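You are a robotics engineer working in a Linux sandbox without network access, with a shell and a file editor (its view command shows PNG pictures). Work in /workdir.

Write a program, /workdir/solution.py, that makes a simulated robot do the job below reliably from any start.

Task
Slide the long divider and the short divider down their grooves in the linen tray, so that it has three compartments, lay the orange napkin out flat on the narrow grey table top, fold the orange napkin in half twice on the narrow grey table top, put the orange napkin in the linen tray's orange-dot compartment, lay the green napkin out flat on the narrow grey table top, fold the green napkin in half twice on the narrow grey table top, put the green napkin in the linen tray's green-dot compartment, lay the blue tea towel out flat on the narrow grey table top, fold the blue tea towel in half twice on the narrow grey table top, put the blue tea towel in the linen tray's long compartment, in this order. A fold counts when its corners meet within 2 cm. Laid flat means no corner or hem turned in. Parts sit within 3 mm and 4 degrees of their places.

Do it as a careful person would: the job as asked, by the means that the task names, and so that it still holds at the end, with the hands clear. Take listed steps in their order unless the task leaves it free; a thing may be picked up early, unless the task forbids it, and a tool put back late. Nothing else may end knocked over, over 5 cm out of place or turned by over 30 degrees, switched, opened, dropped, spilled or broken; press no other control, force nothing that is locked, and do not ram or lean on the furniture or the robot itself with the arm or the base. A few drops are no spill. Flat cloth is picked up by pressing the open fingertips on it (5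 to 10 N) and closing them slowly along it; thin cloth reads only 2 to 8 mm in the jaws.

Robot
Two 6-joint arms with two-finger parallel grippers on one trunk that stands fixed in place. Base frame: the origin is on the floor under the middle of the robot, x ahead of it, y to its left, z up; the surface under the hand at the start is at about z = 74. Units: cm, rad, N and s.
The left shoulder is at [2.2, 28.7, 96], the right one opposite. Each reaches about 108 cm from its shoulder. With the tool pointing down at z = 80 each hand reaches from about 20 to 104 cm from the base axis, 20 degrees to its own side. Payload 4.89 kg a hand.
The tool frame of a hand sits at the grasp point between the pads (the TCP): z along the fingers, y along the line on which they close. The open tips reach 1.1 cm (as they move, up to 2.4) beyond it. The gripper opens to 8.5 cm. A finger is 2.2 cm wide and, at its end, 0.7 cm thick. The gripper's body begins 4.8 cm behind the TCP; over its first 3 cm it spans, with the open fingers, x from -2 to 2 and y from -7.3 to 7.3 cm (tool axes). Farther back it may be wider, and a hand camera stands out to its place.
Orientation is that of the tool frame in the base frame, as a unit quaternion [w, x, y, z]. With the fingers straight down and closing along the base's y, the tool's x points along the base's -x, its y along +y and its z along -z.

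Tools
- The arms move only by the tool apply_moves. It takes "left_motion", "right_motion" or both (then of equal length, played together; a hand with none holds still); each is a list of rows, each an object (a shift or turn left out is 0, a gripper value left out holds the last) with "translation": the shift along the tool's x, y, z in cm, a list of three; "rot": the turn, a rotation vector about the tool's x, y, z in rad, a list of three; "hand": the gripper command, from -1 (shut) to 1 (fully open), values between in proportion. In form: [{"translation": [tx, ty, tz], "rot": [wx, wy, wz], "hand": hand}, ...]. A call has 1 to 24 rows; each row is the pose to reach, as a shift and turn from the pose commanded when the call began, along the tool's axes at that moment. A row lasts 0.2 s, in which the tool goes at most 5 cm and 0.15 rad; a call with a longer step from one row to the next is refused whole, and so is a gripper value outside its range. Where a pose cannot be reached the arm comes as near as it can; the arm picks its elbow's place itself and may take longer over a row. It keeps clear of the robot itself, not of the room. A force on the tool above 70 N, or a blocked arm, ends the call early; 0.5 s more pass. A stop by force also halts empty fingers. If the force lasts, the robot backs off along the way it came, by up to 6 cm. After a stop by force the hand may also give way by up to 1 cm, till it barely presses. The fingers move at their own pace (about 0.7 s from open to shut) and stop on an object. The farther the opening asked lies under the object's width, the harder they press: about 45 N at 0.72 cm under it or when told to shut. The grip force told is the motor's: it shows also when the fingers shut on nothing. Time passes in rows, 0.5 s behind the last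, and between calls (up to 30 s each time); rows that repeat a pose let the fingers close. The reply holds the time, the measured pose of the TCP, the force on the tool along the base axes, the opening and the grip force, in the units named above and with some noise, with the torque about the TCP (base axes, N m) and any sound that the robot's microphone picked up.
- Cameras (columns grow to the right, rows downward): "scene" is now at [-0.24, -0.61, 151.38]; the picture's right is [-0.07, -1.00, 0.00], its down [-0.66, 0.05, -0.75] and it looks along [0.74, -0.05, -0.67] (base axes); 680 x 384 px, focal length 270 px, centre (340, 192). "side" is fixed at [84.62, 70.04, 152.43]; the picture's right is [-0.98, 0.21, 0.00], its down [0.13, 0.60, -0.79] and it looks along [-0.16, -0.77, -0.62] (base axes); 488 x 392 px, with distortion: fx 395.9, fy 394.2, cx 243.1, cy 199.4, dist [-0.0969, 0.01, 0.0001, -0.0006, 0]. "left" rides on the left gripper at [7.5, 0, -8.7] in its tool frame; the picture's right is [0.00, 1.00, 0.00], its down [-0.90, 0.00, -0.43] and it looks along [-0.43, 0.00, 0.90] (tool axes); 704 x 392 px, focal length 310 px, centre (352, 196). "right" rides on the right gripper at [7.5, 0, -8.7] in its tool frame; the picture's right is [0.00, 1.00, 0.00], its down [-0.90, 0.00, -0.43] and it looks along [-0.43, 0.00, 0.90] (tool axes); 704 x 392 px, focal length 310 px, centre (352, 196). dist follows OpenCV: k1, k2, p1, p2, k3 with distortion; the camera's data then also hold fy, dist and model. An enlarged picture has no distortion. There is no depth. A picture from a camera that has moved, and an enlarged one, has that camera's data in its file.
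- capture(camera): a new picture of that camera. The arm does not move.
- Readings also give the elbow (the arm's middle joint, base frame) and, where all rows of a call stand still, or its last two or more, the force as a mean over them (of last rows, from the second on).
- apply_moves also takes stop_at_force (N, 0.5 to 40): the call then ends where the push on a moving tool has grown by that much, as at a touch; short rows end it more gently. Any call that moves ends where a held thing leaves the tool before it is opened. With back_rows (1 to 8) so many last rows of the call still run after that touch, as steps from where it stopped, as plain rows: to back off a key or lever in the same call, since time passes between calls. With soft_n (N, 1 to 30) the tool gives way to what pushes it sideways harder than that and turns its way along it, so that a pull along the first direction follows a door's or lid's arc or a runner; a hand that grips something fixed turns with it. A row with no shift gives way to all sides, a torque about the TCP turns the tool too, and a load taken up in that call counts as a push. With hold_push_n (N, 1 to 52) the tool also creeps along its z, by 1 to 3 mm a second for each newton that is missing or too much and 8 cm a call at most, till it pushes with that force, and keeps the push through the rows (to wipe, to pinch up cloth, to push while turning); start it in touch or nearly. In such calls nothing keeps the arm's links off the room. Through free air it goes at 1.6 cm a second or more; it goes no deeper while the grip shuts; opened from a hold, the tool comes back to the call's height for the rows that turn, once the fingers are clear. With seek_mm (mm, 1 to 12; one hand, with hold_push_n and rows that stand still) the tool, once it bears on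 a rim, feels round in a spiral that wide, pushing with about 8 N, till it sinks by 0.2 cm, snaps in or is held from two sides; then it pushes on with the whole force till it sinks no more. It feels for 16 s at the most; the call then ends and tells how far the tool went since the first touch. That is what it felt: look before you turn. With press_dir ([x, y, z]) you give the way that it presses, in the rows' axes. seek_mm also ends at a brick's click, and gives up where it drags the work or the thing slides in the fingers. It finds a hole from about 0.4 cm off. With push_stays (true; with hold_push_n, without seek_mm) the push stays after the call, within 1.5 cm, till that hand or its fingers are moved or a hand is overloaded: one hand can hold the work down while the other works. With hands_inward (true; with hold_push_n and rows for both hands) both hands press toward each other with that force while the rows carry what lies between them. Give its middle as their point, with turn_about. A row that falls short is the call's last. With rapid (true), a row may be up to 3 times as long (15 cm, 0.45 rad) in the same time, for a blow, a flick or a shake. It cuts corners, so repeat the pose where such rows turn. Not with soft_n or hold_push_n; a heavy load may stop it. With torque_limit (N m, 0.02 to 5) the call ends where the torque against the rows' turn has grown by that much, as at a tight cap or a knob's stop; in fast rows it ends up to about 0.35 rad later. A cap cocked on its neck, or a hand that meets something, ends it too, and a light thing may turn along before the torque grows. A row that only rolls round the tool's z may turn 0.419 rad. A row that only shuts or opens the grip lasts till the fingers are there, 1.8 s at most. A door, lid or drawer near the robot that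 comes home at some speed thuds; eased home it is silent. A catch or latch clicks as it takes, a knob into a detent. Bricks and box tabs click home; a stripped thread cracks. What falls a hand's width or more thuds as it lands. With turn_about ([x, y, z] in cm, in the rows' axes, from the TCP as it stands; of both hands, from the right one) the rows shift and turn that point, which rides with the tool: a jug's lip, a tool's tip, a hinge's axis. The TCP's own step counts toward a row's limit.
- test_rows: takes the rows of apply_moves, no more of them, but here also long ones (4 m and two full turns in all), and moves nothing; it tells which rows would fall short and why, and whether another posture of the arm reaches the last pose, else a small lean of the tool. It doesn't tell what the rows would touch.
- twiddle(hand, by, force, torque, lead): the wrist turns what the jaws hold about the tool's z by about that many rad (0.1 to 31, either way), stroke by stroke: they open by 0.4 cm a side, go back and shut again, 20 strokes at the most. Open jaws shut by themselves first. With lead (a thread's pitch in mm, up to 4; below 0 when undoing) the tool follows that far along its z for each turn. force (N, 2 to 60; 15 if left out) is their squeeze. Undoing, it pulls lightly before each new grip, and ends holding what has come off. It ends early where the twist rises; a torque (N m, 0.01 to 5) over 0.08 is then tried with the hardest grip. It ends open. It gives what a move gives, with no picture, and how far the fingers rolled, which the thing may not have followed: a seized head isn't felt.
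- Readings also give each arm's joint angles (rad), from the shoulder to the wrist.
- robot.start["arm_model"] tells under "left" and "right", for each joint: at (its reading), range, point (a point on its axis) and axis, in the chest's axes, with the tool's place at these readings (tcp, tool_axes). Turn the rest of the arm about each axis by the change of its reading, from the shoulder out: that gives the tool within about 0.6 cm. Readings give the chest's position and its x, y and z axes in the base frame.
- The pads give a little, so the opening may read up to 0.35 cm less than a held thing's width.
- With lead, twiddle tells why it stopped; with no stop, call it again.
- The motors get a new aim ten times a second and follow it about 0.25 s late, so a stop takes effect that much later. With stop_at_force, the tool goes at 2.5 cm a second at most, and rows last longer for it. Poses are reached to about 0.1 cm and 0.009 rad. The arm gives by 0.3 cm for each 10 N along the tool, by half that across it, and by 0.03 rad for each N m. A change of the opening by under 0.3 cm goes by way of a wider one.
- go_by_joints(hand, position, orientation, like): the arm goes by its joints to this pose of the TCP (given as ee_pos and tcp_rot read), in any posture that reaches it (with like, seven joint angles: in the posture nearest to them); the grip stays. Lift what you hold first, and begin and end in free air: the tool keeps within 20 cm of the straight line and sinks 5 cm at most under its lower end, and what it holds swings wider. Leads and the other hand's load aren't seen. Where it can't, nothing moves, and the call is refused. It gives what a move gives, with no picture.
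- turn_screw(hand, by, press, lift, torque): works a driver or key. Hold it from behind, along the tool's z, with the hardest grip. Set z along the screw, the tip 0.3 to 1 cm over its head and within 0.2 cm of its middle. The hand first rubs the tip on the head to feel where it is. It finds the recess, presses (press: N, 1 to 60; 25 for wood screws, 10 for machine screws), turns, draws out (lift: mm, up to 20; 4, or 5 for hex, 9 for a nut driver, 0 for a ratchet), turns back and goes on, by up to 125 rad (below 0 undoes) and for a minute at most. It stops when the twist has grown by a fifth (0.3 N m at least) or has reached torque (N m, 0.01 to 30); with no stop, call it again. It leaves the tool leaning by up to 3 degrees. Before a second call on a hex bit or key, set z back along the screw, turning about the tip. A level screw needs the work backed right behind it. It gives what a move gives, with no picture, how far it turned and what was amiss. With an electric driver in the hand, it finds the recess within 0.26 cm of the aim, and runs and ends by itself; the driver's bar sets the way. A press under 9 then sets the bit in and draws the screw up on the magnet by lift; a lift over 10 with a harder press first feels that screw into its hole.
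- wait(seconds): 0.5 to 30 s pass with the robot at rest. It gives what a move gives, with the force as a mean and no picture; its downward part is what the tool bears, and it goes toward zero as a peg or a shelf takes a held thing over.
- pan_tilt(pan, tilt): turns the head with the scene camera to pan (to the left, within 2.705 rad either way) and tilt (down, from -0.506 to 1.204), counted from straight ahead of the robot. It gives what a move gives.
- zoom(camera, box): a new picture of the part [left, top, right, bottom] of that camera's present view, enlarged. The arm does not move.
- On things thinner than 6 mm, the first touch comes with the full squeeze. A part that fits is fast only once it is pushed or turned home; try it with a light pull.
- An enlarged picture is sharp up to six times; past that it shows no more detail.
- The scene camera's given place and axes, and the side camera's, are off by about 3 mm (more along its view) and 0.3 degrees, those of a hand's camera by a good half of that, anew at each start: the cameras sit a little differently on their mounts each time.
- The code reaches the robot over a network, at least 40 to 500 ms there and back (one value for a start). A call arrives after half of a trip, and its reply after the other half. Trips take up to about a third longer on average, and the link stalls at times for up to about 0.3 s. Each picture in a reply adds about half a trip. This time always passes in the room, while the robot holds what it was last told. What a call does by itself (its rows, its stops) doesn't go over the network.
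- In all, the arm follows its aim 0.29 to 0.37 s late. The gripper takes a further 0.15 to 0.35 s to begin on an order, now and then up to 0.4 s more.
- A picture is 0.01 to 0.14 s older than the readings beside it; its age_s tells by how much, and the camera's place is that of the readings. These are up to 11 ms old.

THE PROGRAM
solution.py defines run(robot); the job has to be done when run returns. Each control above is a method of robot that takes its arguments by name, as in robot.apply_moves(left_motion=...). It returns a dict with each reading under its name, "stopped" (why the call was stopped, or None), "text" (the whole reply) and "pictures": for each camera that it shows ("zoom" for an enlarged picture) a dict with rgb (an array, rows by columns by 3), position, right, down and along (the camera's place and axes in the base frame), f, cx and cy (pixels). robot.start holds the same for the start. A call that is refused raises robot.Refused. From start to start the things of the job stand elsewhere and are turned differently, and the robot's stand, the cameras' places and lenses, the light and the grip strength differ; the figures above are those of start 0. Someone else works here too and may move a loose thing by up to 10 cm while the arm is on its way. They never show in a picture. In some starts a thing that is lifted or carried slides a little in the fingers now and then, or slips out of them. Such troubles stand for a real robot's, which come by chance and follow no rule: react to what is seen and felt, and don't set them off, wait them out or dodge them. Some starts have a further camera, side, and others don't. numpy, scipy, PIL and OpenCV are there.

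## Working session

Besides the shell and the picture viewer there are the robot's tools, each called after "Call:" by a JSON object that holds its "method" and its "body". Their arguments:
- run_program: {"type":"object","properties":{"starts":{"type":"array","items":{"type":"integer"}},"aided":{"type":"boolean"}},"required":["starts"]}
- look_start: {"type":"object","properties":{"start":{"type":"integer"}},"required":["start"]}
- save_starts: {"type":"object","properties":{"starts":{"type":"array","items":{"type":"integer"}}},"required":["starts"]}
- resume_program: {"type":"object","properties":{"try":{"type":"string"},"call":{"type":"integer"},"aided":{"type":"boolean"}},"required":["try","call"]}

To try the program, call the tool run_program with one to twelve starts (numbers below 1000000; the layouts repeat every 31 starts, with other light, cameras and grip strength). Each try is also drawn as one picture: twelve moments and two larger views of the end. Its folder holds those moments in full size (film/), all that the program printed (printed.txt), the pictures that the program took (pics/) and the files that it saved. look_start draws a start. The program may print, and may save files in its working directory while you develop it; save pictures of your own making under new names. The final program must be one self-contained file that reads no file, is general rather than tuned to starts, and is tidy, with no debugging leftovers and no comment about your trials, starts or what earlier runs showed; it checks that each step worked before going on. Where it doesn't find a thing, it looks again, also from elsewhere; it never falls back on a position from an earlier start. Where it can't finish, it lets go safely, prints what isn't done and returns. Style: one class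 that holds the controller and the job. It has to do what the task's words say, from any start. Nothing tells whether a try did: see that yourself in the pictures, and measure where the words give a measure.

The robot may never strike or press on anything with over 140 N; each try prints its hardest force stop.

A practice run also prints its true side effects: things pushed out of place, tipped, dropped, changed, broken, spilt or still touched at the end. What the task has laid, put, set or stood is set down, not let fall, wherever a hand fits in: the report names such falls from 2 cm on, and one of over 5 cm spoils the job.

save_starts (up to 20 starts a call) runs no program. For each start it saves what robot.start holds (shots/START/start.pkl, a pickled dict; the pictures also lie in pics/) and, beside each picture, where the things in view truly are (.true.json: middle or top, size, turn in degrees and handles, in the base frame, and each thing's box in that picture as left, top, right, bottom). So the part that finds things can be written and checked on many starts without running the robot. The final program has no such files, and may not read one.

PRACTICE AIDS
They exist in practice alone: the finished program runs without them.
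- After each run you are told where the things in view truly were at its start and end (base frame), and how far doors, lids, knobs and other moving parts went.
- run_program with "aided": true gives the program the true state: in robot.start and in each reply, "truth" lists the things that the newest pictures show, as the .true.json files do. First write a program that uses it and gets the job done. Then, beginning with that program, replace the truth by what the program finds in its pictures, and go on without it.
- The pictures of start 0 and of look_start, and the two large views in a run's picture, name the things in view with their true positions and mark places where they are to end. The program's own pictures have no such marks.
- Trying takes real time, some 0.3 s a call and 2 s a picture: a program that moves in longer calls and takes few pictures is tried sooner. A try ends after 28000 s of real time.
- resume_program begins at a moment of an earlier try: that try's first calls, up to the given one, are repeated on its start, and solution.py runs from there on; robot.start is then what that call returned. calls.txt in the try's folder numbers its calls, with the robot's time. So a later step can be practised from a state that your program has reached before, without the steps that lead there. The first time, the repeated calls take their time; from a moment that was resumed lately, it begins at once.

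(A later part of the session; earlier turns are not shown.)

```bash
cd /workdir && cat src/b_motion.py
```

```text
class LinenJob:
    """The controller and the job."""

    def __init__(self, robot):
        self.robot = robot
        self.readings = robot.start
        self.white = {name: white_balance(picture["rgb"])
                      for name, picture in robot.start["pictures"].items()}
        self.mount = {name: np.zeros(6) for name in self.white}
        self.setbacks = 0
        self.tray = None
        self.table_left = None
        self.stand_home = None

    # ------------------------------------------------------------ the job

    def run(self):
        steps = [("find the linen tray", self.measure_tray)]
        steps += [(f"slide the {divider.name} down its grooves", self.fit_divider, divider) for divider in DIVIDERS]
        steps += [(f"lay out, fold and stow the {cloth.name}", self.put_away, cloth) for cloth in CLOTHS]
        while steps and self.persist(*steps[0][1:]):
            steps.pop(0)
        if steps and self.stand_home is not None and not self.persist(self.return_stand):
            steps.append(("put the divider stand back",))
        if not self.persist(self.withdraw):
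            steps.append(("withdraw the hands",))
        for step in steps:
            print("Not done:", step[0])

    def persist(self, step, *arguments):
        """Tries a step till it works, a few times at most. Returns whether it did."""
        for _ in range(6):
            with self.forgiving():
                step(*arguments)
                return True
        return False

    @contextmanager
    def forgiving(self):
        """Where the enclosed steps fail, the hands let go safely and the program goes on behind them."""
        try:
            yield
        except (Trouble, self.robot.Refused) as trouble:
            print("Setback:", trouble)
            self.setbacks += 1
            with suppress(Trouble, self.robot.Refused):
                self.let_go_safely()

    def let_go_safely(self):
        """Lowers on to the table whatever the hands hold, opens them and lifts them clear."""
        held = {hand: self.where(hand) for hand in HANDS
                if self.gap(hand) > 0.07 and self.readings[hand + "_grip_force"] > 3}
        if held and min(now[0] for now in held.values()) < TABLE_FRONT + 2:
            self.play(self.plan({hand: [shifted(now, dz=4), shifted(now, dx=20, dz=8)] for hand, now in held.items()}, 15))
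        if held:
            self.play(self.plan({hand: [shifted(self.where(hand), dz=TABLE_Z + 1 - self.where(hand)[2])]
                                 for hand in held}, 2.5), stop_at_force=5)
        self.play({hand: ([self.where(hand)], [self.gap(hand) + 2.4]) for hand in HANDS})
        self.rise(88, *HANDS)

    def withdraw(self):
        self.travel(OPEN, **REST)

    # ------------------------------------------------------------ moving

    def command(self, name, **arguments):
        reply = getattr(self.robot, name)(**arguments)
        if "left_ee_pos" in reply:
            self.readings = reply
        return reply

    def tool_frame(self, hand):
        axes = Rotation.from_quat(np.roll(self.readings[hand + "_tcp_rot"], -1)).as_matrix()
        return np.array(self.readings[hand + "_ee_pos"], float), axes

    def where(self, hand):
        return pose_of(hand, *self.tool_frame(hand))

    def gap(self, hand):
        return self.readings[hand + "_finger_gap"]

    def force(self, hand):
        return np.array(self.readings.get(hand + "_mean force", self.readings[hand + "_contact_force"]))

    def rows(self, hand, poses, gaps):
        """Rows of apply_moves through these poses, from where the hand is now."""
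        origin, start = self.tool_frame(hand)
        axes = tool_axes(poses)
        shifts = (poses[:, :3] - TIP * axes[:, :, 2] - origin) @ start
        turns = Rotation.from_matrix(start.T @ axes)
        rows, shift, turn = [], np.zeros(3), Rotation.identity()
        for k, gap in enumerate(gaps):
            step, twist = shifts[k] - shift, (turn.inv() * turns[k]).as_rotvec()
            shift = shift + unit(step) * min(norm(step), 4.97)
            turn = turn * Rotation.from_rotvec(unit(twist) * min(norm(twist), 0.149))
            rows.append({"translation": shift.round(4).tolist(), "rot": turn.as_rotvec().round(5).tolist()})
            if gap is not None:
                rows[-1]["hand"] = float(np.clip(2 * gap / OPEN - 1, -1, 1))
        return rows

    def play(self, tracks, **options):
        """Plays tracks, hand -> (poses, gaps). Returns why they were stopped, or None."""
        count = max(len(poses) for poses, _ in tracks.values())
        for first in range(0, count, 24):
            part = slice(first, first + 24)
            motions = {hand + "_motion": self.rows(hand, np.array(poses)[part], gaps[part])
                       for hand, (poses, gaps) in tracks.items()}
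            stopped = self.command("apply_moves", **motions, **options)["stopped"]
            if stopped:
                return stopped
        return None

    def plan(self, routes, speed):
        """Tracks of equal length through routes, hand -> waypoints; a waypoint is a pose, or
        (pose, gap). The hands reach their k-th waypoints together, at `speed` cm/s at most."""
        last = {hand: self.where(hand) for hand in routes}
        tracks = {hand: ([], []) for hand in routes}
        fine = np.linspace(0, 1, 21)
        for k in range(max(map(len, routes.values()))):
            legs, cost = {}, np.full(len(fine) - 1, 1e-6)
            for hand, route in routes.items():
                waypoint = route[min(k, len(route) - 1)]
                goal, gap = waypoint if isinstance(waypoint, tuple) else (waypoint, None)
                leg = within_reach(hand, last[hand] + fine[:, None] * (goal - last[hand]))
                axes = tool_axes(leg)
                turns = Rotation.from_matrix(np.swapaxes(axes[:-1], 1, 2) @ axes[1:]).magnitude()
                steps = norm(np.diff(leg[:, :3] - TIP * axes[:, :, 2], axis=0))
                cost = np.max([cost, steps / (0.2 * speed), turns / 0.145], axis=0)
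                legs[hand], last[hand] = (leg, gap), goal
            spent = np.concatenate([[0], np.cumsum(cost)])
            marks = np.linspace(0, spent[-1], int(np.ceil(spent[-1])) + 1)[1:]
            for hand, (leg, gap) in legs.items():
                tracks[hand][0].extend(np.array([np.interp(marks, spent, column) for column in leg.T]).T)
                tracks[hand][1].extend([gap] * len(marks))
        return tracks

    def clearance(self, tracks):
        """The least distance between the arms along these tracks."""
        poses = [np.array(tracks[hand][0]) if hand in tracks else self.where(hand) for hand in HANDS]
        gaps = [gap for _, wanted in tracks.values() for gap in wanted if gap is not None]
        return arm_clearance(*poses, max(gaps or map(self.gap, HANDS))).min()

    def move(self, speed=24.0, **routes):
        """Moves the hands through free air; raises Trouble where they do not get there."""
        tracks = self.plan(routes, speed)
        now = arm_clearance(self.where("left"), self.where("right"))
        if self.clearance(tracks) < min(0.0, now - 0.5):
            raise Trouble("the arms would meet")
        stopped = self.play(tracks)
        if stopped:
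            raise Trouble(stopped)
        for hand, (poses, _) in tracks.items():
            if norm(self.where(hand)[:3] - poses[-1][:3]) > 2:
                raise Trouble(f"the {hand} hand fell short")

    def travel(self, gap, **goals):
        """Brings hands to poses over the table, passing wide of each other where need be."""
        for wide in (0, 12, 24):
            routes = {}
            for hand, goal in goals.items():
                start = self.where(hand)
                raised = [shifted(end, dz=max(83 - end[2], 0)) for end in (start, goal)]
                detour = [shifted(end, dy=SIDE[hand] * wide, dz=3) for end in raised] if wide else []
                routes[hand] = [raised[0]] + [(waypoint, gap) for waypoint in detour + [raised[1], goal]]
            if self.clearance(self.plan(routes, 24)) > 0.5:
                break
        self.move(**routes)

    def feel(self, hand, goal, force, speed=2.5):
        """Moves a hand toward a pose till it meets this force. Returns whether it did."""
        return bool(self.play(self.plan({hand: [goal]}, speed), stop_at_force=force))

    def set_gap(self, gap, *hands):
        self.play({hand: ([self.where(hand)], [gap]) for hand in hands})

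    def grip(self, *hands):
        """Shuts the fingers and sees to it that they press."""
        self.set_gap(0, *hands)
        for anew in (False, False, True, False, True):
            weak = [hand for hand in hands if self.readings[hand + "_grip_force"] < 15]
            if weak and anew:
                self.play({hand: ([self.where(hand)], [self.gap(hand) + 0.4]) for hand in weak})
                self.set_gap(0, *weak)
            elif weak:
                self.command("wait", seconds=0.5)

    def holding(self):
        """The hands that have something thin in their fingers."""
        return [hand for hand in HANDS if 0.07 < self.gap(hand) < 2.2]

    def step_aside(self, hand):
        self.travel(OPEN, **{hand: shifted(REST[hand], dy=12 * SIDE[hand])})

    def lower_by(self, hand, drop, speed=2.5, **options):
        """Lowers a hand straight down from where it is."""
        return self.play(self.plan({hand: [shifted(self.where(hand), dz=-drop)]}, speed), **options)

    def rise(self, z, *hands):
        self.move(**{hand: [shifted(self.where(hand), dz=max(z - self.where(hand)[2], 0))]
                     for hand in hands})

    # ------------------------------------------------------------ looking

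    def look(self, hand):
        """A view from a hand's camera, with the fingers and the other arm marked as in the way."""
        picture = self.command("capture", camera=hand)["pictures"][hand]
        view = View(picture, self.white[hand], self.mount[hand])
        view.hide_fingers(self.gap(hand) < 2)
        view.hide_spheres(*arm_spheres(OTHER[hand], self.where(OTHER[hand]), OPEN))
        return view

    def look_ahead(self):
        """A view from the head."""
        picture = self.command("capture", camera="scene")["pictures"]["scene"]
        return View(picture, self.white["scene"], self.mount["scene"])

    def look_at(self, hand, target, height, yaw=0.0, slant=0.3):
        self.travel(OPEN, **{hand: self.viewpoint(hand, target, height, yaw, slant)})
        return self.look(hand)

    def survey(self):
        """Views of the whole table from both hands, from other places after a setback."""
        shift = (0, -8, 8)[self.setbacks % 3]
        self.travel(OPEN, left=self.viewpoint("left", (82, 5 + shift), 50, 0, 0.38),
                    right=self.viewpoint("right", (82, -55 + shift), 52, 0, 0.38))
        views = [self.look(hand) for hand in HANDS]
        if not self.locate_tray(views[1:], 0.6):
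            raise Trouble("the tray is not in sight")
        return views

    @staticmethod
    def viewpoint(hand, target, height, yaw, slant=0.3):
        """The pose from which the hand's camera sees a point of the table `slant` ahead."""
        camera = np.asarray(target[:2]) - heading(yaw) * height * np.tan(slant)
        return pose(camera + heading(yaw) * CAMERA_AT[0], TABLE_Z + height + CAMERA_AT[2] - TIP, yaw)
```

```bash
cd /workdir && cat src/c_rigid.py
```

```text
    # ------------------------------------------------------------ the tray

    def open_table(self):
        """The cells of the map that lie outside the tray."""
        return beyond(self.tray, TRAY_SIZE, MAP) > 0.8

    def floor_at(self, point):
        return TRAY_FLOOR_Z if beyond(self.tray, TRAY_SIZE, point) < 0 else TABLE_Z

    def locate_tray(self, views, tolerance):
        """Updates the tray's place, if it is off by more than this. Returns whether the tray is seen."""
        if self.tray is not None:
            place, _, fitting = fit_box(views, "wood", self.tray, TRAY_SIZE, TABLE_Z, TRAY_RIM_Z, (0.8, 0.3))
            if fitting > 0.6:
                if norm((place - self.tray) * [1, 1, 18]) > tolerance:
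                    self.tray = place
                return True
        place, score = match_rectangle(colour_map(views, "wood", TRAY_RIM_Z), TRAY_SIZE, 0.7, 0.06)
        if score < 0.55:
            return False
        options = [place + [0, 0, k * np.pi / 2] for k in range(4)]
        if self.tray is None:
            place = max(options, key=lambda option: sum(
                view.share(colour, at_height(placed(option, dot + rectangle(1.5, 1.5)), TRAY_FLOOR_Z))
                for view, (colour, dot) in product(views, DOTS.items())))
        else:
            place = min(options, key=lambda option: abs(wrap(option[2] - self.tray[2])))
        self.tray = fit_box(views, "wood", place, TRAY_SIZE, TABLE_Z, TRAY_RIM_Z, (1.5, 0.6, 0.3))[0]
        return True

    def measure_tray(self):
        """Fits the tray in views from several sides, which also calibrates the right camera."""
        self.tray = None
        views = self.survey()
        self.table_left = 4 + max(Shape(views, cloth.colour, self.open_table()).outline[:, 1].max() for cloth in CLOTHS)
        self.step_aside("left")
        outward = arm_bearing("right", self.tray)
        views = views[1:] + [self.look_at("right", self.tray, 40, outward + turn, 0.36) for turn in (-1.4, 1.4)]
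        views.append(self.look_at("right", self.tray, 29, handy_yaw("right", self.tray, self.tray[2], np.pi / 2), 0.1))
        mount = self.mount["right"].copy()
        self.tray, _, fitting = fit_box(views, "wood", self.tray, TRAY_SIZE, TABLE_Z, TRAY_RIM_Z, (1.5, 0.6, 0.3), mount=mount)
        if fitting < 0.7:
            raise Trouble("the views of the tray disagree")
        self.mount["right"] = mount

    def check_tray(self, near, tolerance, colour=None):
        """Sees whether the tray has moved, looking past what the right hand holds (a cloth of this
        colour): from a pose near it, and in case of doubt from higher up."""
        def look_from(goal):
            self.move(speed=20, right=[goal])
            view = self.look("right")
            if colour:
                held = ndimage.binary_opening(view.mask(colour), iterations=3)
                view.clear &= ~ndimage.binary_dilation(held, iterations=5)
            return view

        known, outward = self.tray, arm_bearing("right", self.tray)
        if self.locate_tray([look_from(near)], tolerance) and self.tray is known:
            return
        self.tray = known
        views = [look_from(self.viewpoint("right", known, 43, outward + turn, 0.42)) for turn in (-0.9, 0.9)]
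        if not self.locate_tray(views, tolerance):
            raise Trouble("the tray is not in sight")

    # ------------------------------------------------------------ carrying long things

    @staticmethod
    def carrying_yaws(start, goal, period):
        """The right hand's yaws for taking a long thing across its width at one place and setting
        it down at another. The thing looks the same when turned by `period`."""
        options = []
        for half_turns in (-1, 0, 1):
            first = handy_yaw("right", start, start[2] + np.pi / 2, np.pi) + half_turns * np.pi
            second = handy_yaw("right", goal, first + goal[2] - start[2], period)
            rolls = abs(first - arm_bearing("right", start)), abs(second - arm_bearing("right", goal))
            options.append((max(rolls), first, second))
        return min(options)[1:]

    @staticmethod
    def placing_pose(grasp, place, period):
        """The pose of the right hand that has a divider standing at a place in the tray. The grasp is
        the hand's pose in the divider's frame, with the height counted from its lower edge."""
        yaw = handy_yaw("right", place, place[2] + grasp[3], period)
        place = np.append(place[:2], yaw - grasp[3])
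        return pose(placed(place, grasp[:2]), TRAY_FLOOR_Z + grasp[2], yaw, placed([0, 0, place[2]], grasp[4:]))

    def set_down(self, goal, force):
        """Sets down what the right hand holds, pressing it with this force, and lets go."""
        self.rise(goal[2] + 9, "right")
        self.move(right=[shifted(goal, dz=9), shifted(goal, dz=3)])
        self.feel("right", shifted(goal, dz=-1), force)
        self.set_gap(self.gap("right") + 1.8, "right")
        self.rise(88, "right")

    def carry(self, place, width, hold, goal, lowest=TABLE_Z):
        """Grips a low thing across its width, `hold` cm from its middle and with the tips no lower
        than given, and sets it down at a goal."""
        first, second = self.carrying_yaws(place, goal, np.pi)
        goal = np.append(goal[:2], place[2] + second - first)
        take, put = (pose(placed(end, (0, hold)), max(self.floor_at(end), z) + 0.1 - tip_rise(width), yaw)
                     for end, yaw, z in ((place, first, lowest), (goal, second, TABLE_Z)))
        self.travel(min(width + 2.6, OPEN), right=shifted(take, dz=5))
        self.feel("right", take, 6)
        self.grip("right")
        if not 0.3 < self.gap("right") < width + 1:
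            raise Trouble("the fingers did not close on the thing's sides")
        self.set_down(put, 3)

    def uncover(self, place, size, views):
        """Moves back a cloth that touches a thing. Returns whether there was one."""
        for cloth in CLOTHS:
            with suppress(NotInSight):
                shape = Shape(views, cloth.colour, self.open_table())
                if beyond(place, size, shape.outline).min() < 1.2 and shape.centre[0] < 93:
                    self.move_heap("right", shape, (min(shape.centre[0] + 10, 96), shape.centre[1]))
                    return True
        return False

    # ------------------------------------------------------------ the dividers

    def hide_seated(self, views, dividers):
        for view, divider in product(views, dividers):
            view.hide_box(compose(self.tray, divider.seat), np.add(divider.size, 0.8),
                          TRAY_FLOOR_Z, DIVIDER_TOP_Z + 0.2)

    def wall_distance(self, seated, points):
        """How far points are from the tray's walls and from these seated dividers."""
        return np.min([abs(beyond(self.tray, TRAY_SIZE, points) + 0.4)] + [
            beyond(compose(self.tray, divider.seat), divider.size, points) for divider in seated], axis=0)

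    def spot_divider(self, divider, seated, views):
        """The rough place of a loose divider, and whether it seems to stand upright."""
        self.hide_seated(views, seated)
        free, found = self.wall_distance(seated, MAP) > 0.9, []
        for upright, region in product((True, False), (free & self.open_table(), free)):
            size, z = (divider.size, DIVIDER_TOP_Z) if upright else ((DIVIDER_HEIGHT, divider.size[1]), TABLE_Z + 1)
            place, score = match_rectangle(colour_map(views, "brown", z, 0) * region, size, 0.9, 0.025)
            if score > 0.6:
                return place, upright
            found.append((score, place, upright))
        score, place, upright = max(found, key=lambda option: option[0])
        if score < 0.3:
            raise NotInSight(f"the {divider.name} is not in sight")
        return place, upright

    def find_divider(self, divider, place):
        """Looks closely at a loose divider. If it stands upright, returns its exact place and the view."""
        for turn, slant in ((0, 0), (np.pi / 2, 0.3)):
            view = self.look_at("right", place, 29, handy_yaw("right", place, place[2] + turn, np.pi), slant)
            exact = measure_upright(view, divider, place)
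            if exact is not None:
                return exact, view
        return None

    def recover(self, divider, seated, place, views):
        """Takes a fallen divider one step on: away from a wall, down on to the tray's floor, or
        from there on to its edge."""
        close = [self.look_at("right", place, 38, arm_bearing("right", place) + turn, 0.4) for turn in (-1.3, 1.3, 0)]
        self.hide_seated(close, seated)
        middle, axes, share = fit_plate(close, place, divider.size[1])
        if share < 0.5:
            raise NotInSight(f"the {divider.name} cannot be made out")
        place = np.append(middle[:2], bearing(axes[:, 1]) - np.pi / 2)
        width = norm(axes[:2, [0, 2]].T) @ (divider.size[0], DIVIDER_HEIGHT)
        jaws = np.linspace((-1, 0), (1, 0), 13) * (width / 2 + 2)
        holds = [hold for hold in np.array([0.07, -0.07, 0.2, -0.2, 0.33, -0.33]) * divider.size[1]
                 if self.wall_distance(seated, placed(place, jaws + (0, hold))).min() > 1.4]
        spine = placed(place, np.linspace((0, -0.42), (0, 0.42), 30) * divider.size[1])
        if not holds:
            away = max((compose(place, (x, 0, 0)) for x in (-4, 4)), key=lambda end: self.wall_distance(seated, end))
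            self.slide({"right": (0, 0)}, [place, away], max(middle[2], TRAY_FLOOR_Z) + 3.4 - width / 2)
        elif (abs(axes[2, 0]) > 0.96 and abs(holds[0]) < 0.1 * divider.size[1]
              and beyond(self.tray, TRAY_SIZE, middle) < 0 and self.wall_distance(seated, spine).min() > 0.6):
            self.stand_up(divider, place, holds[0], views)
        else:
            self.carry(place, width, holds[0], compose(self.tray, divider.rest), middle[2] + holds[0] * axes[2, 1] - 1)

    def stand_up(self, divider, place, hold, views):
        """Lays a flat divider on the table's front edge, takes it there by its rim and stands it in the tray."""
        front = np.array([TABLE_FRONT + 0.7, 0, 0])
        front[1] = clearest_offset(views, COLOURS, front + [1.5, 0, 0], (6, divider.size[1] + 4), range(-24, 16, 3))
        self.carry(place, DIVIDER_HEIGHT, hold, front)
        self.grip_edge({"right": front[1] + abs(hold)}, 3.0, 0)
        self.move(speed=12, right=[hem_pose("right", (GRIP_X + run, front[1] + abs(hold)), TABLE_Z + z, pitch, toe=0)
                                   for run, z, pitch in ((0, 5, 0.9), (3, 12, 0))])
        grasp = pose((0, abs(hold)), front[0] + DIVIDER_HEIGHT / 2 - GRIP_X, np.pi / 2)
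        self.set_down(self.placing_pose(grasp, compose(self.tray, divider.rest), np.pi), 8)

    def take_divider(self, divider, place, view):
        """Grips an upright divider and lifts it. Returns the grasp."""
        offsets = (2.4, -2.4, 4, -4, 6, -6) if divider.ribbed else (0, 2, -2, 4, -4, 5.5, -5.5)
        hold = (0, clearest_offset([view], [cloth.colour for cloth in CLOTHS], place, (4, 4), offsets))
        yaw = self.carrying_yaws(place, compose(self.tray, divider.seat), divider.period)[0]
        take = pose(placed(place, hold), DIVIDER_TOP_Z - DIVIDER_GRIP, yaw)
        self.move(right=[(shifted(take, dz=8), 2.4), shifted(take, dz=DIVIDER_GRIP + 0.6)])
        if self.feel("right", take, 6):
            raise Trouble(f"the fingers met the {divider.name}")
        self.grip("right")
        if not 0.3 < self.gap("right") < 1.3:
            raise Trouble(f"the {divider.name} is not in the fingers")
        held, along = self.where("right"), heading(place[2] + np.pi / 2)
        self.move(right=[shifted(held, dz=2)], speed=8)
        self.rise(held[2] + 10, "right")
        return pose((0, (held[:2] - place[:2]) @ along), held[2] - STAND_FLOOR_Z, yaw - place[2], (0, held[4:] @ along))

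    def settle(self, goal, lever):
        """Brings the right hand down toward a pose, correcting the errors that show at the end of a lever."""
        self.move(right=[shifted(goal, dz=4), shifted(goal, dz=2.2)])
        for rest in (1.6, 1.0, 0.4):
            error = (self.where("right") - goal) * [1, 1, 0, 1, 1, 1]
            if norm(error[:2]) + lever * abs(error[3]) < 0.08:
                break
            self.play({"right": ([shifted(goal + 0.2 * error, dz=rest + 0.3)], [None])})
            self.lower_by("right", 0.3)

    def probe_grooves(self, aim, across):
        """Lowers a held divider a little way into its grooves, in small steps. Returns None, or
        where it sticks: its height over the rim, and the torques about its pitch and the vertical."""
        rim = aim[2] + TRAY_RIM_Z - TRAY_FLOOR_Z
        free = np.array(self.readings["right_moment"])
        for height in np.arange(0.6, -1.1, -0.18):
            stopped = self.lower_by("right", self.where("right")[2] - rim - height, stop_at_force=6)
            if stopped and "right" not in self.holding():
                raise Trouble(stopped)
            torque = self.readings["right_moment"] - free
            if stopped or abs(torque[:2] @ across) > 0.13 or self.force("right")[2] > 3.5:
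                return height, torque[:2] @ across, torque[2]
        return None

    def enter_grooves(self, divider, aim):
        """Feels a held divider's ends into their grooves. Returns whether they went in."""
        length, along, across = divider.size[1], heading(aim[3]), heading(aim[3] + np.pi / 2)
        hold = (aim[:2] - placed(self.tray, divider.seat[:2])) @ along
        searches = {end: [(-0.16, 0), (-0.14, 0), (0.2, 0.25), (0, -0.5)] for end in (1, -1)}
        for _ in range(5):
            self.settle(shifted(aim, dz=TRAY_RIM_Z - TRAY_FLOOR_Z + 0.8), length / 2)
            stuck = self.probe_grooves(aim, across)
            if stuck is None:
                return True
            height, pitching, turning = stuck
            end = 1 if pitching < 0 else -1
            if height > 0.5 or not searches[end]:
                break
            if abs(turning) > 0.55 * abs(pitching):
                forward, sideways = 0, 0.13 * end * np.sign(turning)
            else:
                forward, sideways = searches[end].pop(0)
            aim = shifted(aim, *end * forward * along + sideways * (0.5 + end * hold / length) * across)
            aim[3] += end * sideways / length
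        return False

    def insert_divider(self, divider, grasp):
        """Slides a held divider down its grooves, or else stands it in the tray for a new grip."""
        self.check_tray(shifted(self.placing_pose(grasp, compose(self.tray, divider.seat), divider.period), dz=13), 0.2)
        aim = self.placing_pose(grasp, compose(self.tray, divider.seat), divider.period)
        if not self.enter_grooves(divider, aim):
            self.set_down(self.placing_pose(grasp, compose(self.tray, divider.rest), divider.period), 8)
            raise Trouble(f"the {divider.name} does not enter its grooves")
        self.lower_by("right", self.where("right")[2] - aim[2] - 0.6, 1.8, soft_n=1, stop_at_force=12)
        self.lower_by("right", self.where("right")[2] - aim[2] + 0.5, stop_at_force=10)
        self.set_gap(2.4, "right")

    def shows_in_seat(self, divider, view, above):
        """For each end of a divider's seat, the share of a line so far above its top that is brown."""
        lines = [np.linspace([0, 0.3], [0, 0.45], 9) * divider.size[1] * end for end in (1, -1)]
        return [view.share("brown", at_height(placed(compose(self.tray, divider.seat), line),
                                              TRAY_FLOOR_Z + DIVIDER_HEIGHT + above)) for line in lines]

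    def press_home(self, divider):
        """Presses a divider down at both ends. Returns whether it is felt and seen to sit in its seat."""
        seat, top = compose(self.tray, divider.seat), TRAY_FLOOR_Z + DIVIDER_HEIGHT
        yaw, heights = handy_yaw("right", seat, seat[2], np.pi), []
        for end in (1, -1):
            touch = pose(placed(seat, (0, end * 0.27 * divider.size[1])), top, yaw)
            self.travel(0, right=shifted(touch, dz=3))
            self.feel("right", shifted(touch, dz=-1), 12)
            heights.append(self.where("right")[2] - top)
        view = self.look_at("right", seat, 36, yaw, 0.45)
        return (-0.7 < min(heights) and max(heights) < 0.25 and min(self.shows_in_seat(divider, view, -0.1)) > 0.7
                and max(self.shows_in_seat(divider, view, 1.2)) < 0.3)

    def fit_divider(self, divider):
        """Finds a divider, stands it up if it has fallen, and seats it in the tray."""
        seated = DIVIDERS[:DIVIDERS.index(divider)]
        for _ in range(6):
            views = self.survey()
            self.step_aside("left")
            if min(self.shows_in_seat(divider, views[1], -0.3)) > 0.6 and self.press_home(divider):
                return
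            place, upright = self.spot_divider(divider, seated, views)
            if self.uncover(place, divider.size, views):
                continue
            found = upright and self.find_divider(divider, place)
            if not found:
                self.recover(divider, seated, place, views)
                continue
            self.insert_divider(divider, self.take_divider(divider, *found))
            if self.press_home(divider):
                return
        raise Trouble(f"the {divider.name} does not sit in its grooves")

    # ------------------------------------------------------------ the stand

    def stand_on_table(self, views):
        """The place of the dividers' stand if it is on the open table, else None."""
        region = ((beyond(self.tray, TRAY_SIZE, MAP) > 2) & (MAP[..., 0] < TABLE_BACK - 2)
                  & (MAP[..., 1] > self.tray[1]) & (MAP[..., 1] < self.table_left))
        place, score = match_rectangle(colour_map(views, "wood", TABLE_Z + 0.9) * region, STAND_SIZE, 0.4, 0.04)
        return place if score > 0.55 else None

    def stand_in_tray(self):
        """The place of the stand in the long compartment, where only its edges set it off from the wood."""
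        middle = compose(self.tray, TOWEL.compartment)
        view = self.look_at("right", middle, 32, handy_yaw("right", middle, middle[2], np.pi), 0.2)
        edges = (colour_map([view], "edge", TRAY_FLOOR_Z + 1.2, 0) > 0.6) & (beyond(middle, TOWEL.room, MAP) < -2.5)
        return match_rectangle(edges.astype(np.float32), STAND_SIZE, 0.4, 0.04)[0]

    def move_stand(self, place, goal):
        """Carries the stand from about this place on the table, or from the tray if it is None."""
        self.step_aside("left")
        if place is None:
            self.carry(self.stand_in_tray(), STAND_SIZE[0], 4.6, goal)
            return
        view = self.look_at("right", place, 30, 0, 0.25)
        place = self.stand_on_table([view])
        if place is None:
            raise NotInSight("the stand is not in sight")
        hold = clearest_offset([view], [cloth.colour for cloth in CLOTHS], place, (10, 4), (4.6, -4.6, 0))
        self.carry(place, STAND_SIZE[0], hold, goal)

    def return_stand(self):
        """Puts the stand back where it stood."""
        for _ in range(5):
            place = self.stand_on_table(self.survey())
            if place is not None and norm(place[:2] - self.stand_home[:2]) < 2.5 \
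                    and abs(wrap(place[2] - self.stand_home[2], np.pi)) < 0.2:
                return
            with self.forgiving():
                self.move_stand(place, self.stand_home)
        raise Trouble("the stand is not back in its place")
```

```bash
cd /workdir && cat src/d_cloth.py
```

```text
    # ------------------------------------------------------------ handling cloth

    def view_cloth(self, cloth, y):
        """The shape of a cloth that lies near this y."""
        y = np.clip(y, -25, 15)
        self.travel(OPEN, **{hand: self.viewpoint(hand, (79, y + 13 * SIDE[hand]), 47, 0, 0.4) for hand in HANDS})
        return Shape([self.look(hand) for hand in HANDS], cloth.colour, self.open_table())

    def pinch(self, grasps):
        """Presses the open fingers down at these poses and closes them along the cloth."""
        low = {hand: shifted(grasp, dz=0.8 - tip_rise(PINCH_GAP)) for hand, grasp in grasps.items()}
        self.travel(PINCH_GAP, **{hand: shifted(near, dz=2.5) for hand, near in low.items()})
        self.play(self.plan({hand: [near] for hand, near in low.items()}, 10))
        if self.play({hand: ([near] * 6, [PINCH_GAP] * 5 + [0]) for hand, near in low.items()}, hold_push_n=7):
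            self.set_gap(0, *grasps)

    def slide(self, spots, places, z=TABLE_Z + 0.8):
        """Presses shut finger tips on spots of a flat thing, given in its frame, and takes it through places."""
        places = np.array(places)
        steps = np.diff(places, axis=0)
        run = np.concatenate([[0], np.cumsum(norm(steps[:, :2]) + 14 * abs(steps[:, 2]) + 0.01)])
        marks = np.linspace(0, run[-1], int(run[-1] / 1.1) + 3)
        path = np.stack([np.interp(marks, run, column) for column in places.T], -1)
        turns = path[:, 2] - path[[0, -1], 2].mean()
        for lean in (0, 0.25, 0.35):
            routes = {hand: within_reach(hand, [
                pose(placed(place, spot), z, turn - 0.4 * SIDE[hand], (0, -lean * SIDE[hand]))
                for place, turn in zip(path, turns)]) for hand, spot in spots.items()}
            if len(routes) == 1 or arm_clearance(routes["left"], routes["right"], 0).min() > 2:
                break
        self.travel(0, **{hand: route[0] for hand, route in routes.items()})
        for piece in np.array_split(np.arange(1, len(path)), len(path) // 21 + 1):
            rows = [piece[0] - 1] * 3 + list(piece)
            stopped = self.play({hand: (shifted(route[rows], dz=self.where(hand)[2] - z), [None] * len(rows))
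                                 for hand, route in routes.items()}, hold_push_n=7)
            if stopped:
                raise Trouble(stopped)

    def move_heap(self, hand, shape, goal):
        """Picks up a cloth by its middle and puts it down in a heap."""
        middle = shape.leading_point((1, 0), 99)
        grasp = within_reach(hand, pose(middle, self.floor_at(middle), arm_bearing(hand, middle)))
        put = pose(goal, TABLE_Z + 3, arm_bearing(hand, np.array(goal)))
        self.travel(6, **{hand: shifted(grasp, dz=3)})
        self.feel(hand, shifted(grasp, dz=-1), 5)
        self.grip(hand)
        self.move(**{hand: [shifted(grasp, dz=28), shifted(put, dz=25), put]})
        self.set_gap(6, hand)

    def bring_forward(self, cloth, corners, y):
        """Slides a cloth till the edge between its second and third corners juts out over the
        table's front. Returns its corners then: far left, near left, near right, far right."""
        sides = norm(corners[[0, 3]] - corners[1:3])
        for _ in range(3):
            near = corners[1:3]
            width, length = norm(near[0] - near[1]), sides.mean()
            if width > 20:
                centre, turn = 5.0, bearing(near[0] - near[1]) - np.pi / 2
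                spots = {hand: (0, SIDE[hand] * (width / 2 - 2.2)) for hand in HANDS}
            else:
                turn = bearing((corners[[0, 3]] - near).sum(0))
                if length > 25:
                    centre, reach = length / 2, 0.33 * length
                    fore = "left" if turn < -0.7 or (turn < 0.7 and y < 0) else "right"
                    spots = {fore: (-reach, 0), OTHER[fore]: (reach, 0)}
                else:
                    centre, spots = 5.0, {"right": (0, 0)}
                    self.step_aside("left")
            places = [np.append(near.mean(0) + centre * heading(turn), wrap(turn)), (HEM_X + centre, y, 0)]
            if abs(wrap(turn)) > 0.7:
                places.insert(1, (max(HEM_X + 0.6 + np.hypot(width, length) / 2, places[1][0]), y, 0))
            self.slide(spots, places)
            corners = self.view_cloth(cloth, y).corners(0.0)
            drooping = np.clip(sides - norm(corners[[0, 3]] - corners[1:3]), 0, 1.2)
            corners[1:3, 0] -= drooping * (corners[1:3, 0] < TABLE_FRONT - 0.3)
            if np.all(abs(corners[1:3, 0] - HEM_X + 0.3) < 1.0):
                return corners
        raise Trouble(f"the {cloth.name} does not come to the table's edge")

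    def grip_edge(self, ys, thickness, toe=0.12):
        """Scoops up what juts out over the table's front at these ys. Returns the hands' poses."""
        def scoop(hand, x, z, gap):
            normal = heading(HEM_PITCH)
            x, z = np.array([x, z]) + normal * gap / 2 + normal[::-1] * [1, -1] * tip_rise(gap)
            return hem_pose(hand, (x, ys[hand]), z, HEM_PITCH, toe=toe)

        wide, low = 7.0, TABLE_Z - 2.8
        gaps, heights = np.linspace(wide, 0, 11), np.linspace(low, TABLE_Z + 0.3 + thickness / 2, 11)
        self.travel(wide, **{hand: scoop(hand, HEM_X - 1.6, low, wide) for hand in ys})
        self.move(speed=12, **{hand: [scoop(hand, GRIP_X, low, wide)] for hand in ys})
        self.play({hand: ([scoop(hand, GRIP_X, z, gap) for z, gap in zip(heights, gaps)], list(gaps)) for hand in ys})
        self.grip(*ys)
        if set(ys) - set(self.holding()):
            self.move(speed=8, **{hand: [(scoop(hand, GRIP_X, TABLE_Z, wide), wide)] for hand in ys})
            self.move(speed=12, **{hand: [scoop(hand, HEM_X - 1.6, TABLE_Z - 1, wide)] for hand in ys})
            raise Trouble("the edge is not in the fingers")
        return {hand: self.where(hand) for hand in ys}

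    def grip_hem(self, corners, thickness):
        """Grips both ends of the edge that juts out over the table's front. Returns the hands' poses."""
        return self.grip_edge({hand: corner[1] - HEM_INSET * SIDE[hand] for hand, corner in zip(HANDS, corners[1:3])},
                              thickness)

    def let_go(self, depth, thickness):
        """Lets go of a hem with both hands, and smooths down the ends that stood in the jaws."""
        routes = {}
        for hand in HANDS:
            held = self.where(hand)
            onward = heading(held[3] + np.pi / 2)
            onward *= np.sign(onward @ [1, 0.8 * SIDE[hand]]) * min(depth + 1.9, max(TABLE_BACK - 5 - held[0], 0))
            over = shifted(held, *onward, TABLE_Z + thickness + 0.7 - held[2])
            routes[hand] = [over, shifted(over, dz=-0.75), shifted(over, dz=2)]
        self.set_gap(3, *HANDS)
        self.play(self.plan(routes, 5))

    # ------------------------------------------------------------ laying out flat

    def spread(self, routes, cloth, y):
        """Pinches a cloth with both hands, lifts it, stretches it and lays it out. Returns the
        direction in which it was drawn."""
        self.pinch({hand: route[0] for hand, route in routes.items()})
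        if len(self.holding()) == 2:
            self.play(self.plan({hand: route[1:2] for hand, route in routes.items()}, 15))
        if len(self.holding()) < 2:
            self.play(self.plan({hand: [shifted(route[0], dz=1)] for hand, route in routes.items()}, 15))
            self.set_gap(PINCH_GAP, *HANDS)
            raise Trouble(f"the {cloth.name} is not in both hands")
        self.play(self.plan({hand: route[2:] for hand, route in routes.items()}, 24))
        if len(self.holding()) == 2:
            room = max(np.hypot(*cloth.size) - (self.where("left") - self.where("right"))[1], 0.2) / 2
            self.play(self.plan({hand: [shifted(routes[hand][-1], dy=SIDE[hand] * room)] for hand in HANDS}, 2.2),
                      stop_at_force=2.5)
        return self.lay(cloth, y)

    def hanging_length(self, cloth):
        hands = [self.where(hand) for hand in self.holding()]
        return hanging_length(self.look_ahead(), cloth.colour, hands) or min(cloth.size)

    def lay(self, cloth, y, length=None):
        """Draws a cloth that hangs between the hands over the table's front edge till it lies on
        the table, and lets go. Returns the direction in which it was drawn."""
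        if len(self.holding()) < 2:
            return self.trail(cloth, y)
        hung = {hand: self.where(hand) for hand in HANDS}
        slack, margin = (0.0, 3.0) if length else (0.5, 3.6)
        half = (hung["left"][1] - hung["right"][1] - slack) / 2
        length = length or self.hanging_length(cloth)
        reach = min(farthest_x(hand, y + SIDE[hand] * half, 98) for hand in HANDS)
        end = min(TABLE_FRONT + margin + length, TABLE_BACK - 6, reach)
        path = [(TABLE_FRONT - 9, hung["left"][2] - TABLE_Z - 2), (TABLE_FRONT - 9, max(length - 10, 8)),
                (TABLE_FRONT + 0.4 * length, 0.25 * length), (end - 4, 3.2), (end, 1.5)]
        if self.play(self.plan({hand: [pose((x, y + SIDE[hand] * half), TABLE_Z + z, start[3], start[4:])
                                       for x, z in path] for hand, start in hung.items()}, 20)):
            return self.trail(cloth, y)
        self.let_go(2.3, 0.15)
        return 0.0

    def trail(self, cloth, y):
        """Lays down a cloth that hangs from one hand, drawing it out across the table. Returns the direction."""
        if not self.holding():
            raise Trouble(f"the {cloth.name} is not in the fingers")
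        hand = self.holding()[0]
        other, now, way, top = OTHER[hand], self.where(hand), SIDE[hand] * 1.05, 0.95 * np.hypot(*cloth.size)
        yaw = handy_yaw(hand, (TABLE_FRONT, y), 0)
        self.set_gap(PINCH_GAP, other)
        self.play(self.plan({hand: [shifted(now, dx=max(TABLE_FRONT + 7 - now[0], 0), dz=max(TABLE_Z + top - now[2], 0))],
                             other: [shifted(self.where(other), dy=10 * SIDE[other], dz=10)]}, 24))
        self.step_aside(other)
        self.move(**{hand: [pose((TABLE_FRONT + 8, y), TABLE_Z + top, yaw)]})
        if not self.holding():
            raise Trouble(f"the {cloth.name} has left the fingers")
        length = self.hanging_length(cloth)
        start = np.array([TABLE_FRONT + 8, y - 0.47 * length * np.sin(way)])
        path = [(-2, top), (-2, min(length + 2, top)), (length / 2, 0.45 * length), (length - 2, 3.2), (length + 2, 1.5)]
        self.move(speed=20, **{hand: [pose(start + run * heading(way), TABLE_Z + z, yaw) for run, z in path]})
        self.set_gap(5, hand)
        return way

    def relay(self, cloth, corners, y):
        """Lays a cloth out anew by the hem that faces the robot. Returns the direction."""
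        grasps = self.grip_hem(self.bring_forward(cloth, corners, y), 0.1)
        path = [(GRIP_X + 0.5, 3, 0.8), (TABLE_FRONT + 7, 14, 0), (TABLE_FRONT + 7, 0.95 * np.hypot(*cloth.size), 0)]
        self.play(self.plan({hand: [hem_pose(hand, (x, grasp[1] - 0.1 * SIDE[hand]), TABLE_Z + z, pitch)
                                    for x, z, pitch in path] for hand, grasp in grasps.items()}, 20))
        return self.lay(cloth, y, min(cloth.size) - GRIP_X + HEM_X)

    def lift_by(self, cloth, point, y):
        """Lifts a cloth with one hand and lays it out. Returns the direction."""
        hand = "left" if point[1] > y else "right"
        self.step_aside(OTHER[hand])
        self.pinch({hand: within_reach(hand, pose(point, TABLE_Z, arm_bearing(hand, point)))})
        return self.trail(cloth, y)

    def lift_anew(self, cloth, shape, way, y, firmly):
        """Lifts a cloth that was last drawn out in this way by the best hold in reach, and lays it
        out. To hold it firmly, both fingers of a hand go on the cloth. Returns the direction."""
        holds, corners, size = shape.holds(cloth.size, way), shape.corners(), shape.box()[1]
        if shape.area > 0.8 * np.prod(cloth.size) and size[0] > size[1] + 6:
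            holds = [hold for hold in holds if abs(unit(hold.spots[0].xy - hold.spots[1].xy)[0]) > 0.9]
        elif (shape.area > 0.86 * np.prod(cloth.size) and not firmly and shape.gaps(corners[1:3]).max() < 1.15
              and norm(corners[1] - corners[2]) > max(cloth.size) - 1.5):
            return self.relay(cloth, corners, y)
        for hold in holds:
            if hold.inward is not None and abs(wrap(hold.inward)) < 0.7 and not firmly:
                return self.relay(cloth, shape.corners(hold.inward), y)
            routes = lifting_routes([spot._replace(on_hem=spot.on_hem and not firmly) for spot in hold.spots], cloth, y)
            if routes:
                return self.spread(routes, cloth, y)
        return self.lift_by(cloth, shape.leading_point((1, 0), 99), y)

    def draw_in(self, shape):
        """Slides a cloth that hangs over the table's front on to the table."""
        hand = "left" if shape.centre[1] > -5 else "right"
        shift = min(TABLE_FRONT + 7 - shape.outline[:, 0].min(), TABLE_BACK - 2 - shape.outline[:, 0].max())
        start = shape.leading_point((1, 0))
        self.step_aside(OTHER[hand])
        self.slide({hand: (0, 0)}, [(*start, 0), (start[0] + shift, start[1], 0)])

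    def flatten(self, cloth, at, y):
        """Lifts a cloth that lies near y = `at` and lays it out at y, again and again till it lies
        flat with a long hem toward the robot."""
        way, missed, drawn_in, areas, slack = None, False, False, [], 0.0
        for _ in range(30):
            shape = self.view_cloth(cloth, at)
            at, size, (front, back) = shape.centre[1], shape.box()[1], np.percentile(shape.outline[:, 0], (0, 100))
            almost = shape.is_neat(cloth.size, 0) and size[1] > max(cloth.size) - 2 and front > TABLE_FRONT
            if almost and shape.is_neat(cloth.size, 0, slack):
                return
            slack = min(slack + 0.07 * almost, 0.35)
            drawn_in = not drawn_in and front < TABLE_FRONT - 0.2 and back < TABLE_BACK - 6
            if drawn_in:
                self.draw_in(shape)
                continue
            if not missed:
                areas.append(shape.area / np.prod(cloth.size))
            patience = 2 if max(areas) < 0.66 else 4 if max(areas) < 0.9 else 8
            stalled = len(areas) > patience + 1 and max(areas[-patience:]) < 1.05 * max(areas[:-patience])
            folded = areas[-1] < 0.56 and shape.area > 0.9 * np.prod(size)
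            firmly = missed or (len(areas) > 3 and len(areas) % 2 == 0 and 0.85 < min(areas[-3:]) and np.ptp(areas[-3:]) < 0.03)
            missed = True
            with self.forgiving():
                if almost:
                    way = self.relay(cloth, shape.corners(), y)
                elif stalled or folded:
                    rays = shape.outline - shape.centre
                    tip = rays[(norm(rays) - 0.5 * rays @ heading(way or 0.0) * (-1 if folded else 1)).argmax()]
                    way, areas = self.lift_by(cloth, shape.leading_point(tip, 2.0), y), []
                else:
                    way = self.lift_anew(cloth, shape, way, y, firmly)
                missed, at = False, y
        raise Trouble(f"the {cloth.name} does not come flat")

    # ------------------------------------------------------------ folding

    def fold(self, cloth, corners, y):
        """Folds a cloth in half at this y: a flat one along its length, a folded one across."""
        width, length = norm(corners[1] - corners[2]), norm(corners[[0, 3]] - corners[1:3]).mean()
        if width > length + 6 and length < 20:
            corners, width, length = np.roll(corners, 1 if y < 0 else -1, 0), length, width
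        thickness = 0.1 if width > 20 else 0.25
        corners = self.bring_forward(cloth, corners, y)
        near, far, grasps = corners[1:3], corners[[0, 3]], self.grip_hem(corners, thickness)
        tips = np.array([grasps[hand][:2] for hand in HANDS])
        depths, span = np.maximum(tips[:, 0] - near[:, 0], 1.2), tips[0, 1] - tips[1, 1]
        top = length / 2 - depths.mean()

        def toward(far, short, z):
            """Both hands' poses `short` cm before where the held corners would lie on the far ones."""
            turn = np.clip(bearing(far[0] - far[1]) - np.pi / 2, -0.15, 0.15)
            return {hand: hem_pose(hand, placed([*far.mean(0), turn], (-depth - short, SIDE[hand] * span / 2)),
                                   TABLE_Z + z, 0.0, turn) for hand, depth in zip(HANDS, depths)}

        def aim(far):
            """The far corners as the hands' cameras see them now."""
            seen = [find_corner(self.look(hand), cloth.colour, corner, SIDE[hand]) for hand, corner in zip(HANDS, far)]
            return far if any(corner is None for corner in seen) else np.array(seen)

        # a far edge that is out of reach is first pulled nearer
        reach = min(farthest_x(hand, tip[1], 90) for hand, tip in zip(HANDS, tips))
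        pull = np.clip(far[:, 0].max() + 1 - reach, 0, far[:, 0].min() - length / 2 - TABLE_FRONT - 3)
        if pull < 1.5:
            path = [(0.4, 2.4, 0.85), (0.36 * top, 0.45 * top, 0.4)]
        else:
            path = [(-0.15 * pull, 1 + 0.15 * pull, 0.95), (-0.8 * pull, 1.5 + 0.52 * pull, 0.7),
                    (0.15 * top - 0.5 * pull, 0.65 * top, 0.3)]
            far = far - [pull, 0]
        self.move(speed=14, **{hand: [hem_pose(hand, tip + [run, 0], TABLE_Z + z, pitch) for run, z, pitch in path]
                               + [toward(far, top - 0.5, top - 0.8)[hand]] for hand, tip in zip(HANDS, tips)})
        far = aim(far)
        self.move(speed=14, **{hand: [toward(far, 0.7 * top, 0.7 * top + 0.3)[hand], toward(far, 3.5, 4.3)[hand]]
                               for hand in HANDS})
        far = aim(far)
        self.move(speed=8, **{hand: [goal] for hand, goal in toward(far, 0.6, 1.3 + 2 * thickness).items()})
        if len(self.holding()) < 2:
            raise Trouble(f"a corner of the {cloth.name} has left the fingers")
        self.let_go(depths.mean(), 2 * thickness + 0.1)

    # ------------------------------------------------------------ stowing

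    def stowing_route(self, cloth, length, toe):
        """The right hand's poses from where a folded cloth hangs over its compartment to where it lies in it."""
        turn = wrap(self.tray[2] + np.pi / 2 + 0.7, np.pi) - 0.7 if cloth is TOWEL else wrap(self.tray[2], np.pi / 2)
        place = np.append(placed(self.tray, cloth.compartment[:2]), turn)
        held = length - GRIP_X + HEM_X
        last = length / 2 - held + 1.5 - 3.0 * (cloth is TOWEL)
        path = [(held - 2.6, held + 8), (held - 2.6, held + 2.5), (held - 1.2, held + 1.2),
                (held / 2, held / 2 + 1.8), (2.2, 3.8), (0, 1.7)]
        return np.array([hem_pose("right", placed(place, (last + run, 0)), TRAY_FLOOR_Z + z, 0.15, turn, toe)
                         for run, z in path])

    def stow(self, cloth, corners, y):
        """Carries a twice folded cloth to its compartment and lays it in."""
        length = norm(corners[[0, 3]] - corners[1:3]).mean()
        middle = self.bring_forward(cloth, corners, y)[1:3, 1].mean()
        self.step_aside("left")
        for toe in (0, 0.1, 0.2, 0.3):
            route = self.stowing_route(cloth, length, toe)
            if abs(route[0, 3] - np.pi / 2) < 0.9 or arm_at("right", route[3:]).stretch.max() < MAX_STRETCH:
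                break
        self.grip_edge({"right": middle}, 0.6, toe)
        path = [(0.3, 2.4, 0.9), (0.6 * length, 0.8 * length, 0.2), (0.7 * length, length + 7, 0.15)]
        self.move(speed=14, right=[hem_pose("right", (GRIP_X + run, middle), TABLE_Z + z, pitch, toe=toe)
                                   for run, z, pitch in path])
        self.check_tray(route[0], 0.6, cloth.colour)
        route = self.stowing_route(cloth, length, toe)
        self.move(speed=14, right=[route[0]])
        self.move(speed=8, right=list(route[1:]))
        self.set_gap(2.4, "right")
        self.move(speed=10, right=[shifted(self.where("right"), dz=7)])

    def is_stowed(self, cloth):
        """Whether a cloth lies in its compartment, twice folded."""
        place = compose(self.tray, cloth.compartment)
        for turn in (0, np.pi / 2):
            view = self.look_at("right", place, 36, handy_yaw("right", place, place[2] + turn, np.pi), 0.17)
            middle = at_height(placed(place, rectangle(7, 7)), TRAY_FLOOR_Z)
            view.darkest = 0.6 * np.median(view.sample(view.value, view.project(middle)))
            with suppress(NotInSight):
                shape = Shape([view], cloth.colour, beyond(place, cloth.room, MAP) < 0.3, TRAY_FLOOR_Z + 0.8)
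                if shape.is_rectangle(np.divide(cloth.size, 2), 2.0, 1.6, 0.8, 2.0):
                    return True
        return False

    def take_out(self, cloth, goal):
        """Takes a cloth out of the tray and puts it on the table."""
        self.step_aside("left")
        view = self.look_at("right", self.tray, 44, arm_bearing("right", self.tray), 0.35)
        self.hide_seated([view], DIVIDERS)
        self.move_heap("right", Shape([view], cloth.colour, ~self.open_table(), TRAY_FLOOR_Z + 1), goal)

    # ------------------------------------------------------------ a cloth from start to end

    def make_room(self, cloth):
        """Gets a cloth on to the open table, and the stand and the later cloths out of its way.
        Returns the cloth's y and the ys between which the table is free."""
        for _ in range(8):
            views = self.survey()
            right = placed(self.tray, rectangle(*TRAY_SIZE))[:, 1].max()
            stand = self.stand_on_table(views)
            if self.stand_home is None and stand is None:
                raise NotInSight("the stand is not in sight")
            self.stand_home = stand if self.stand_home is None else self.stand_home
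            try:
                shape = Shape(views, cloth.colour, self.open_table())
            except NotInSight:
                self.take_out(cloth, (88, right + 20))
                continue
            if stand is not None:
                if not self.uncover(stand, STAND_SIZE, views):
                    self.move_stand(stand, compose(self.tray, TOWEL.compartment))
                continue
            left = self.table_left
            for later in CLOTHS[CLOTHS.index(cloth) + 1:][::-1]:
                heap, parking = Shape(views, later.colour, self.open_table()), np.add(later.parking, (0, self.table_left))
                left = min(left, heap.outline[:, 1].min())
                if heap.outline[:, 1].min() < right + WORK_WIDTH and norm(heap.centre - parking) > 9:
                    self.move_heap("left", heap, parking)
                    break
            else:
                return shape.centre[1], right, left
        raise Trouble("the table does not come clear")

    def neat_corners(self, cloth, folds, y):
        """The corners of a cloth that is to lie near this y, neatly folded so many times."""
        shape = self.view_cloth(cloth, y)
        if not shape.is_neat(cloth.size, folds):
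            raise Trouble(f"the {cloth.name} does not lie neatly")
        return shape.corners()

    def while_neat(self, step, cloth, folds, at, y):
        """Does a step at y with a cloth that lies near y = `at`, folded so many times; anew if the
        step fails but leaves the cloth as neat as it was."""
        for _ in range(3):
            corners = self.neat_corners(cloth, folds, at)
            with self.forgiving():
                return step(cloth, corners, y)
            at = (at + y) / 2
        raise Trouble(f"the {cloth.name} cannot be taken up")

    def put_away(self, cloth):
        """Lays a cloth out flat, folds it twice and stows it."""
        at, right, left = self.make_room(cloth)
        first = (right + left) / 2
        second = max(left - 25, self.stand_home[1] + 19) if cloth is TOWEL else min(left - 18, 0)
        self.command("pan_tilt", pan=float(np.arctan2(first, TABLE_FRONT + 8)), tilt=0.72)
        self.flatten(cloth, at, first)
        self.while_neat(self.fold, cloth, 0, first, first)
        self.while_neat(self.fold, cloth, 1, first, second)
        if cloth is TOWEL:
            self.neat_corners(cloth, 2, second)
            self.return_stand()
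        self.while_neat(self.stow, cloth, 2, second, second)
        if not self.is_stowed(cloth):
            raise Trouble(f"the {cloth.name} does not lie folded in its compartment")


def run(robot):
    LinenJob(robot).run()
```

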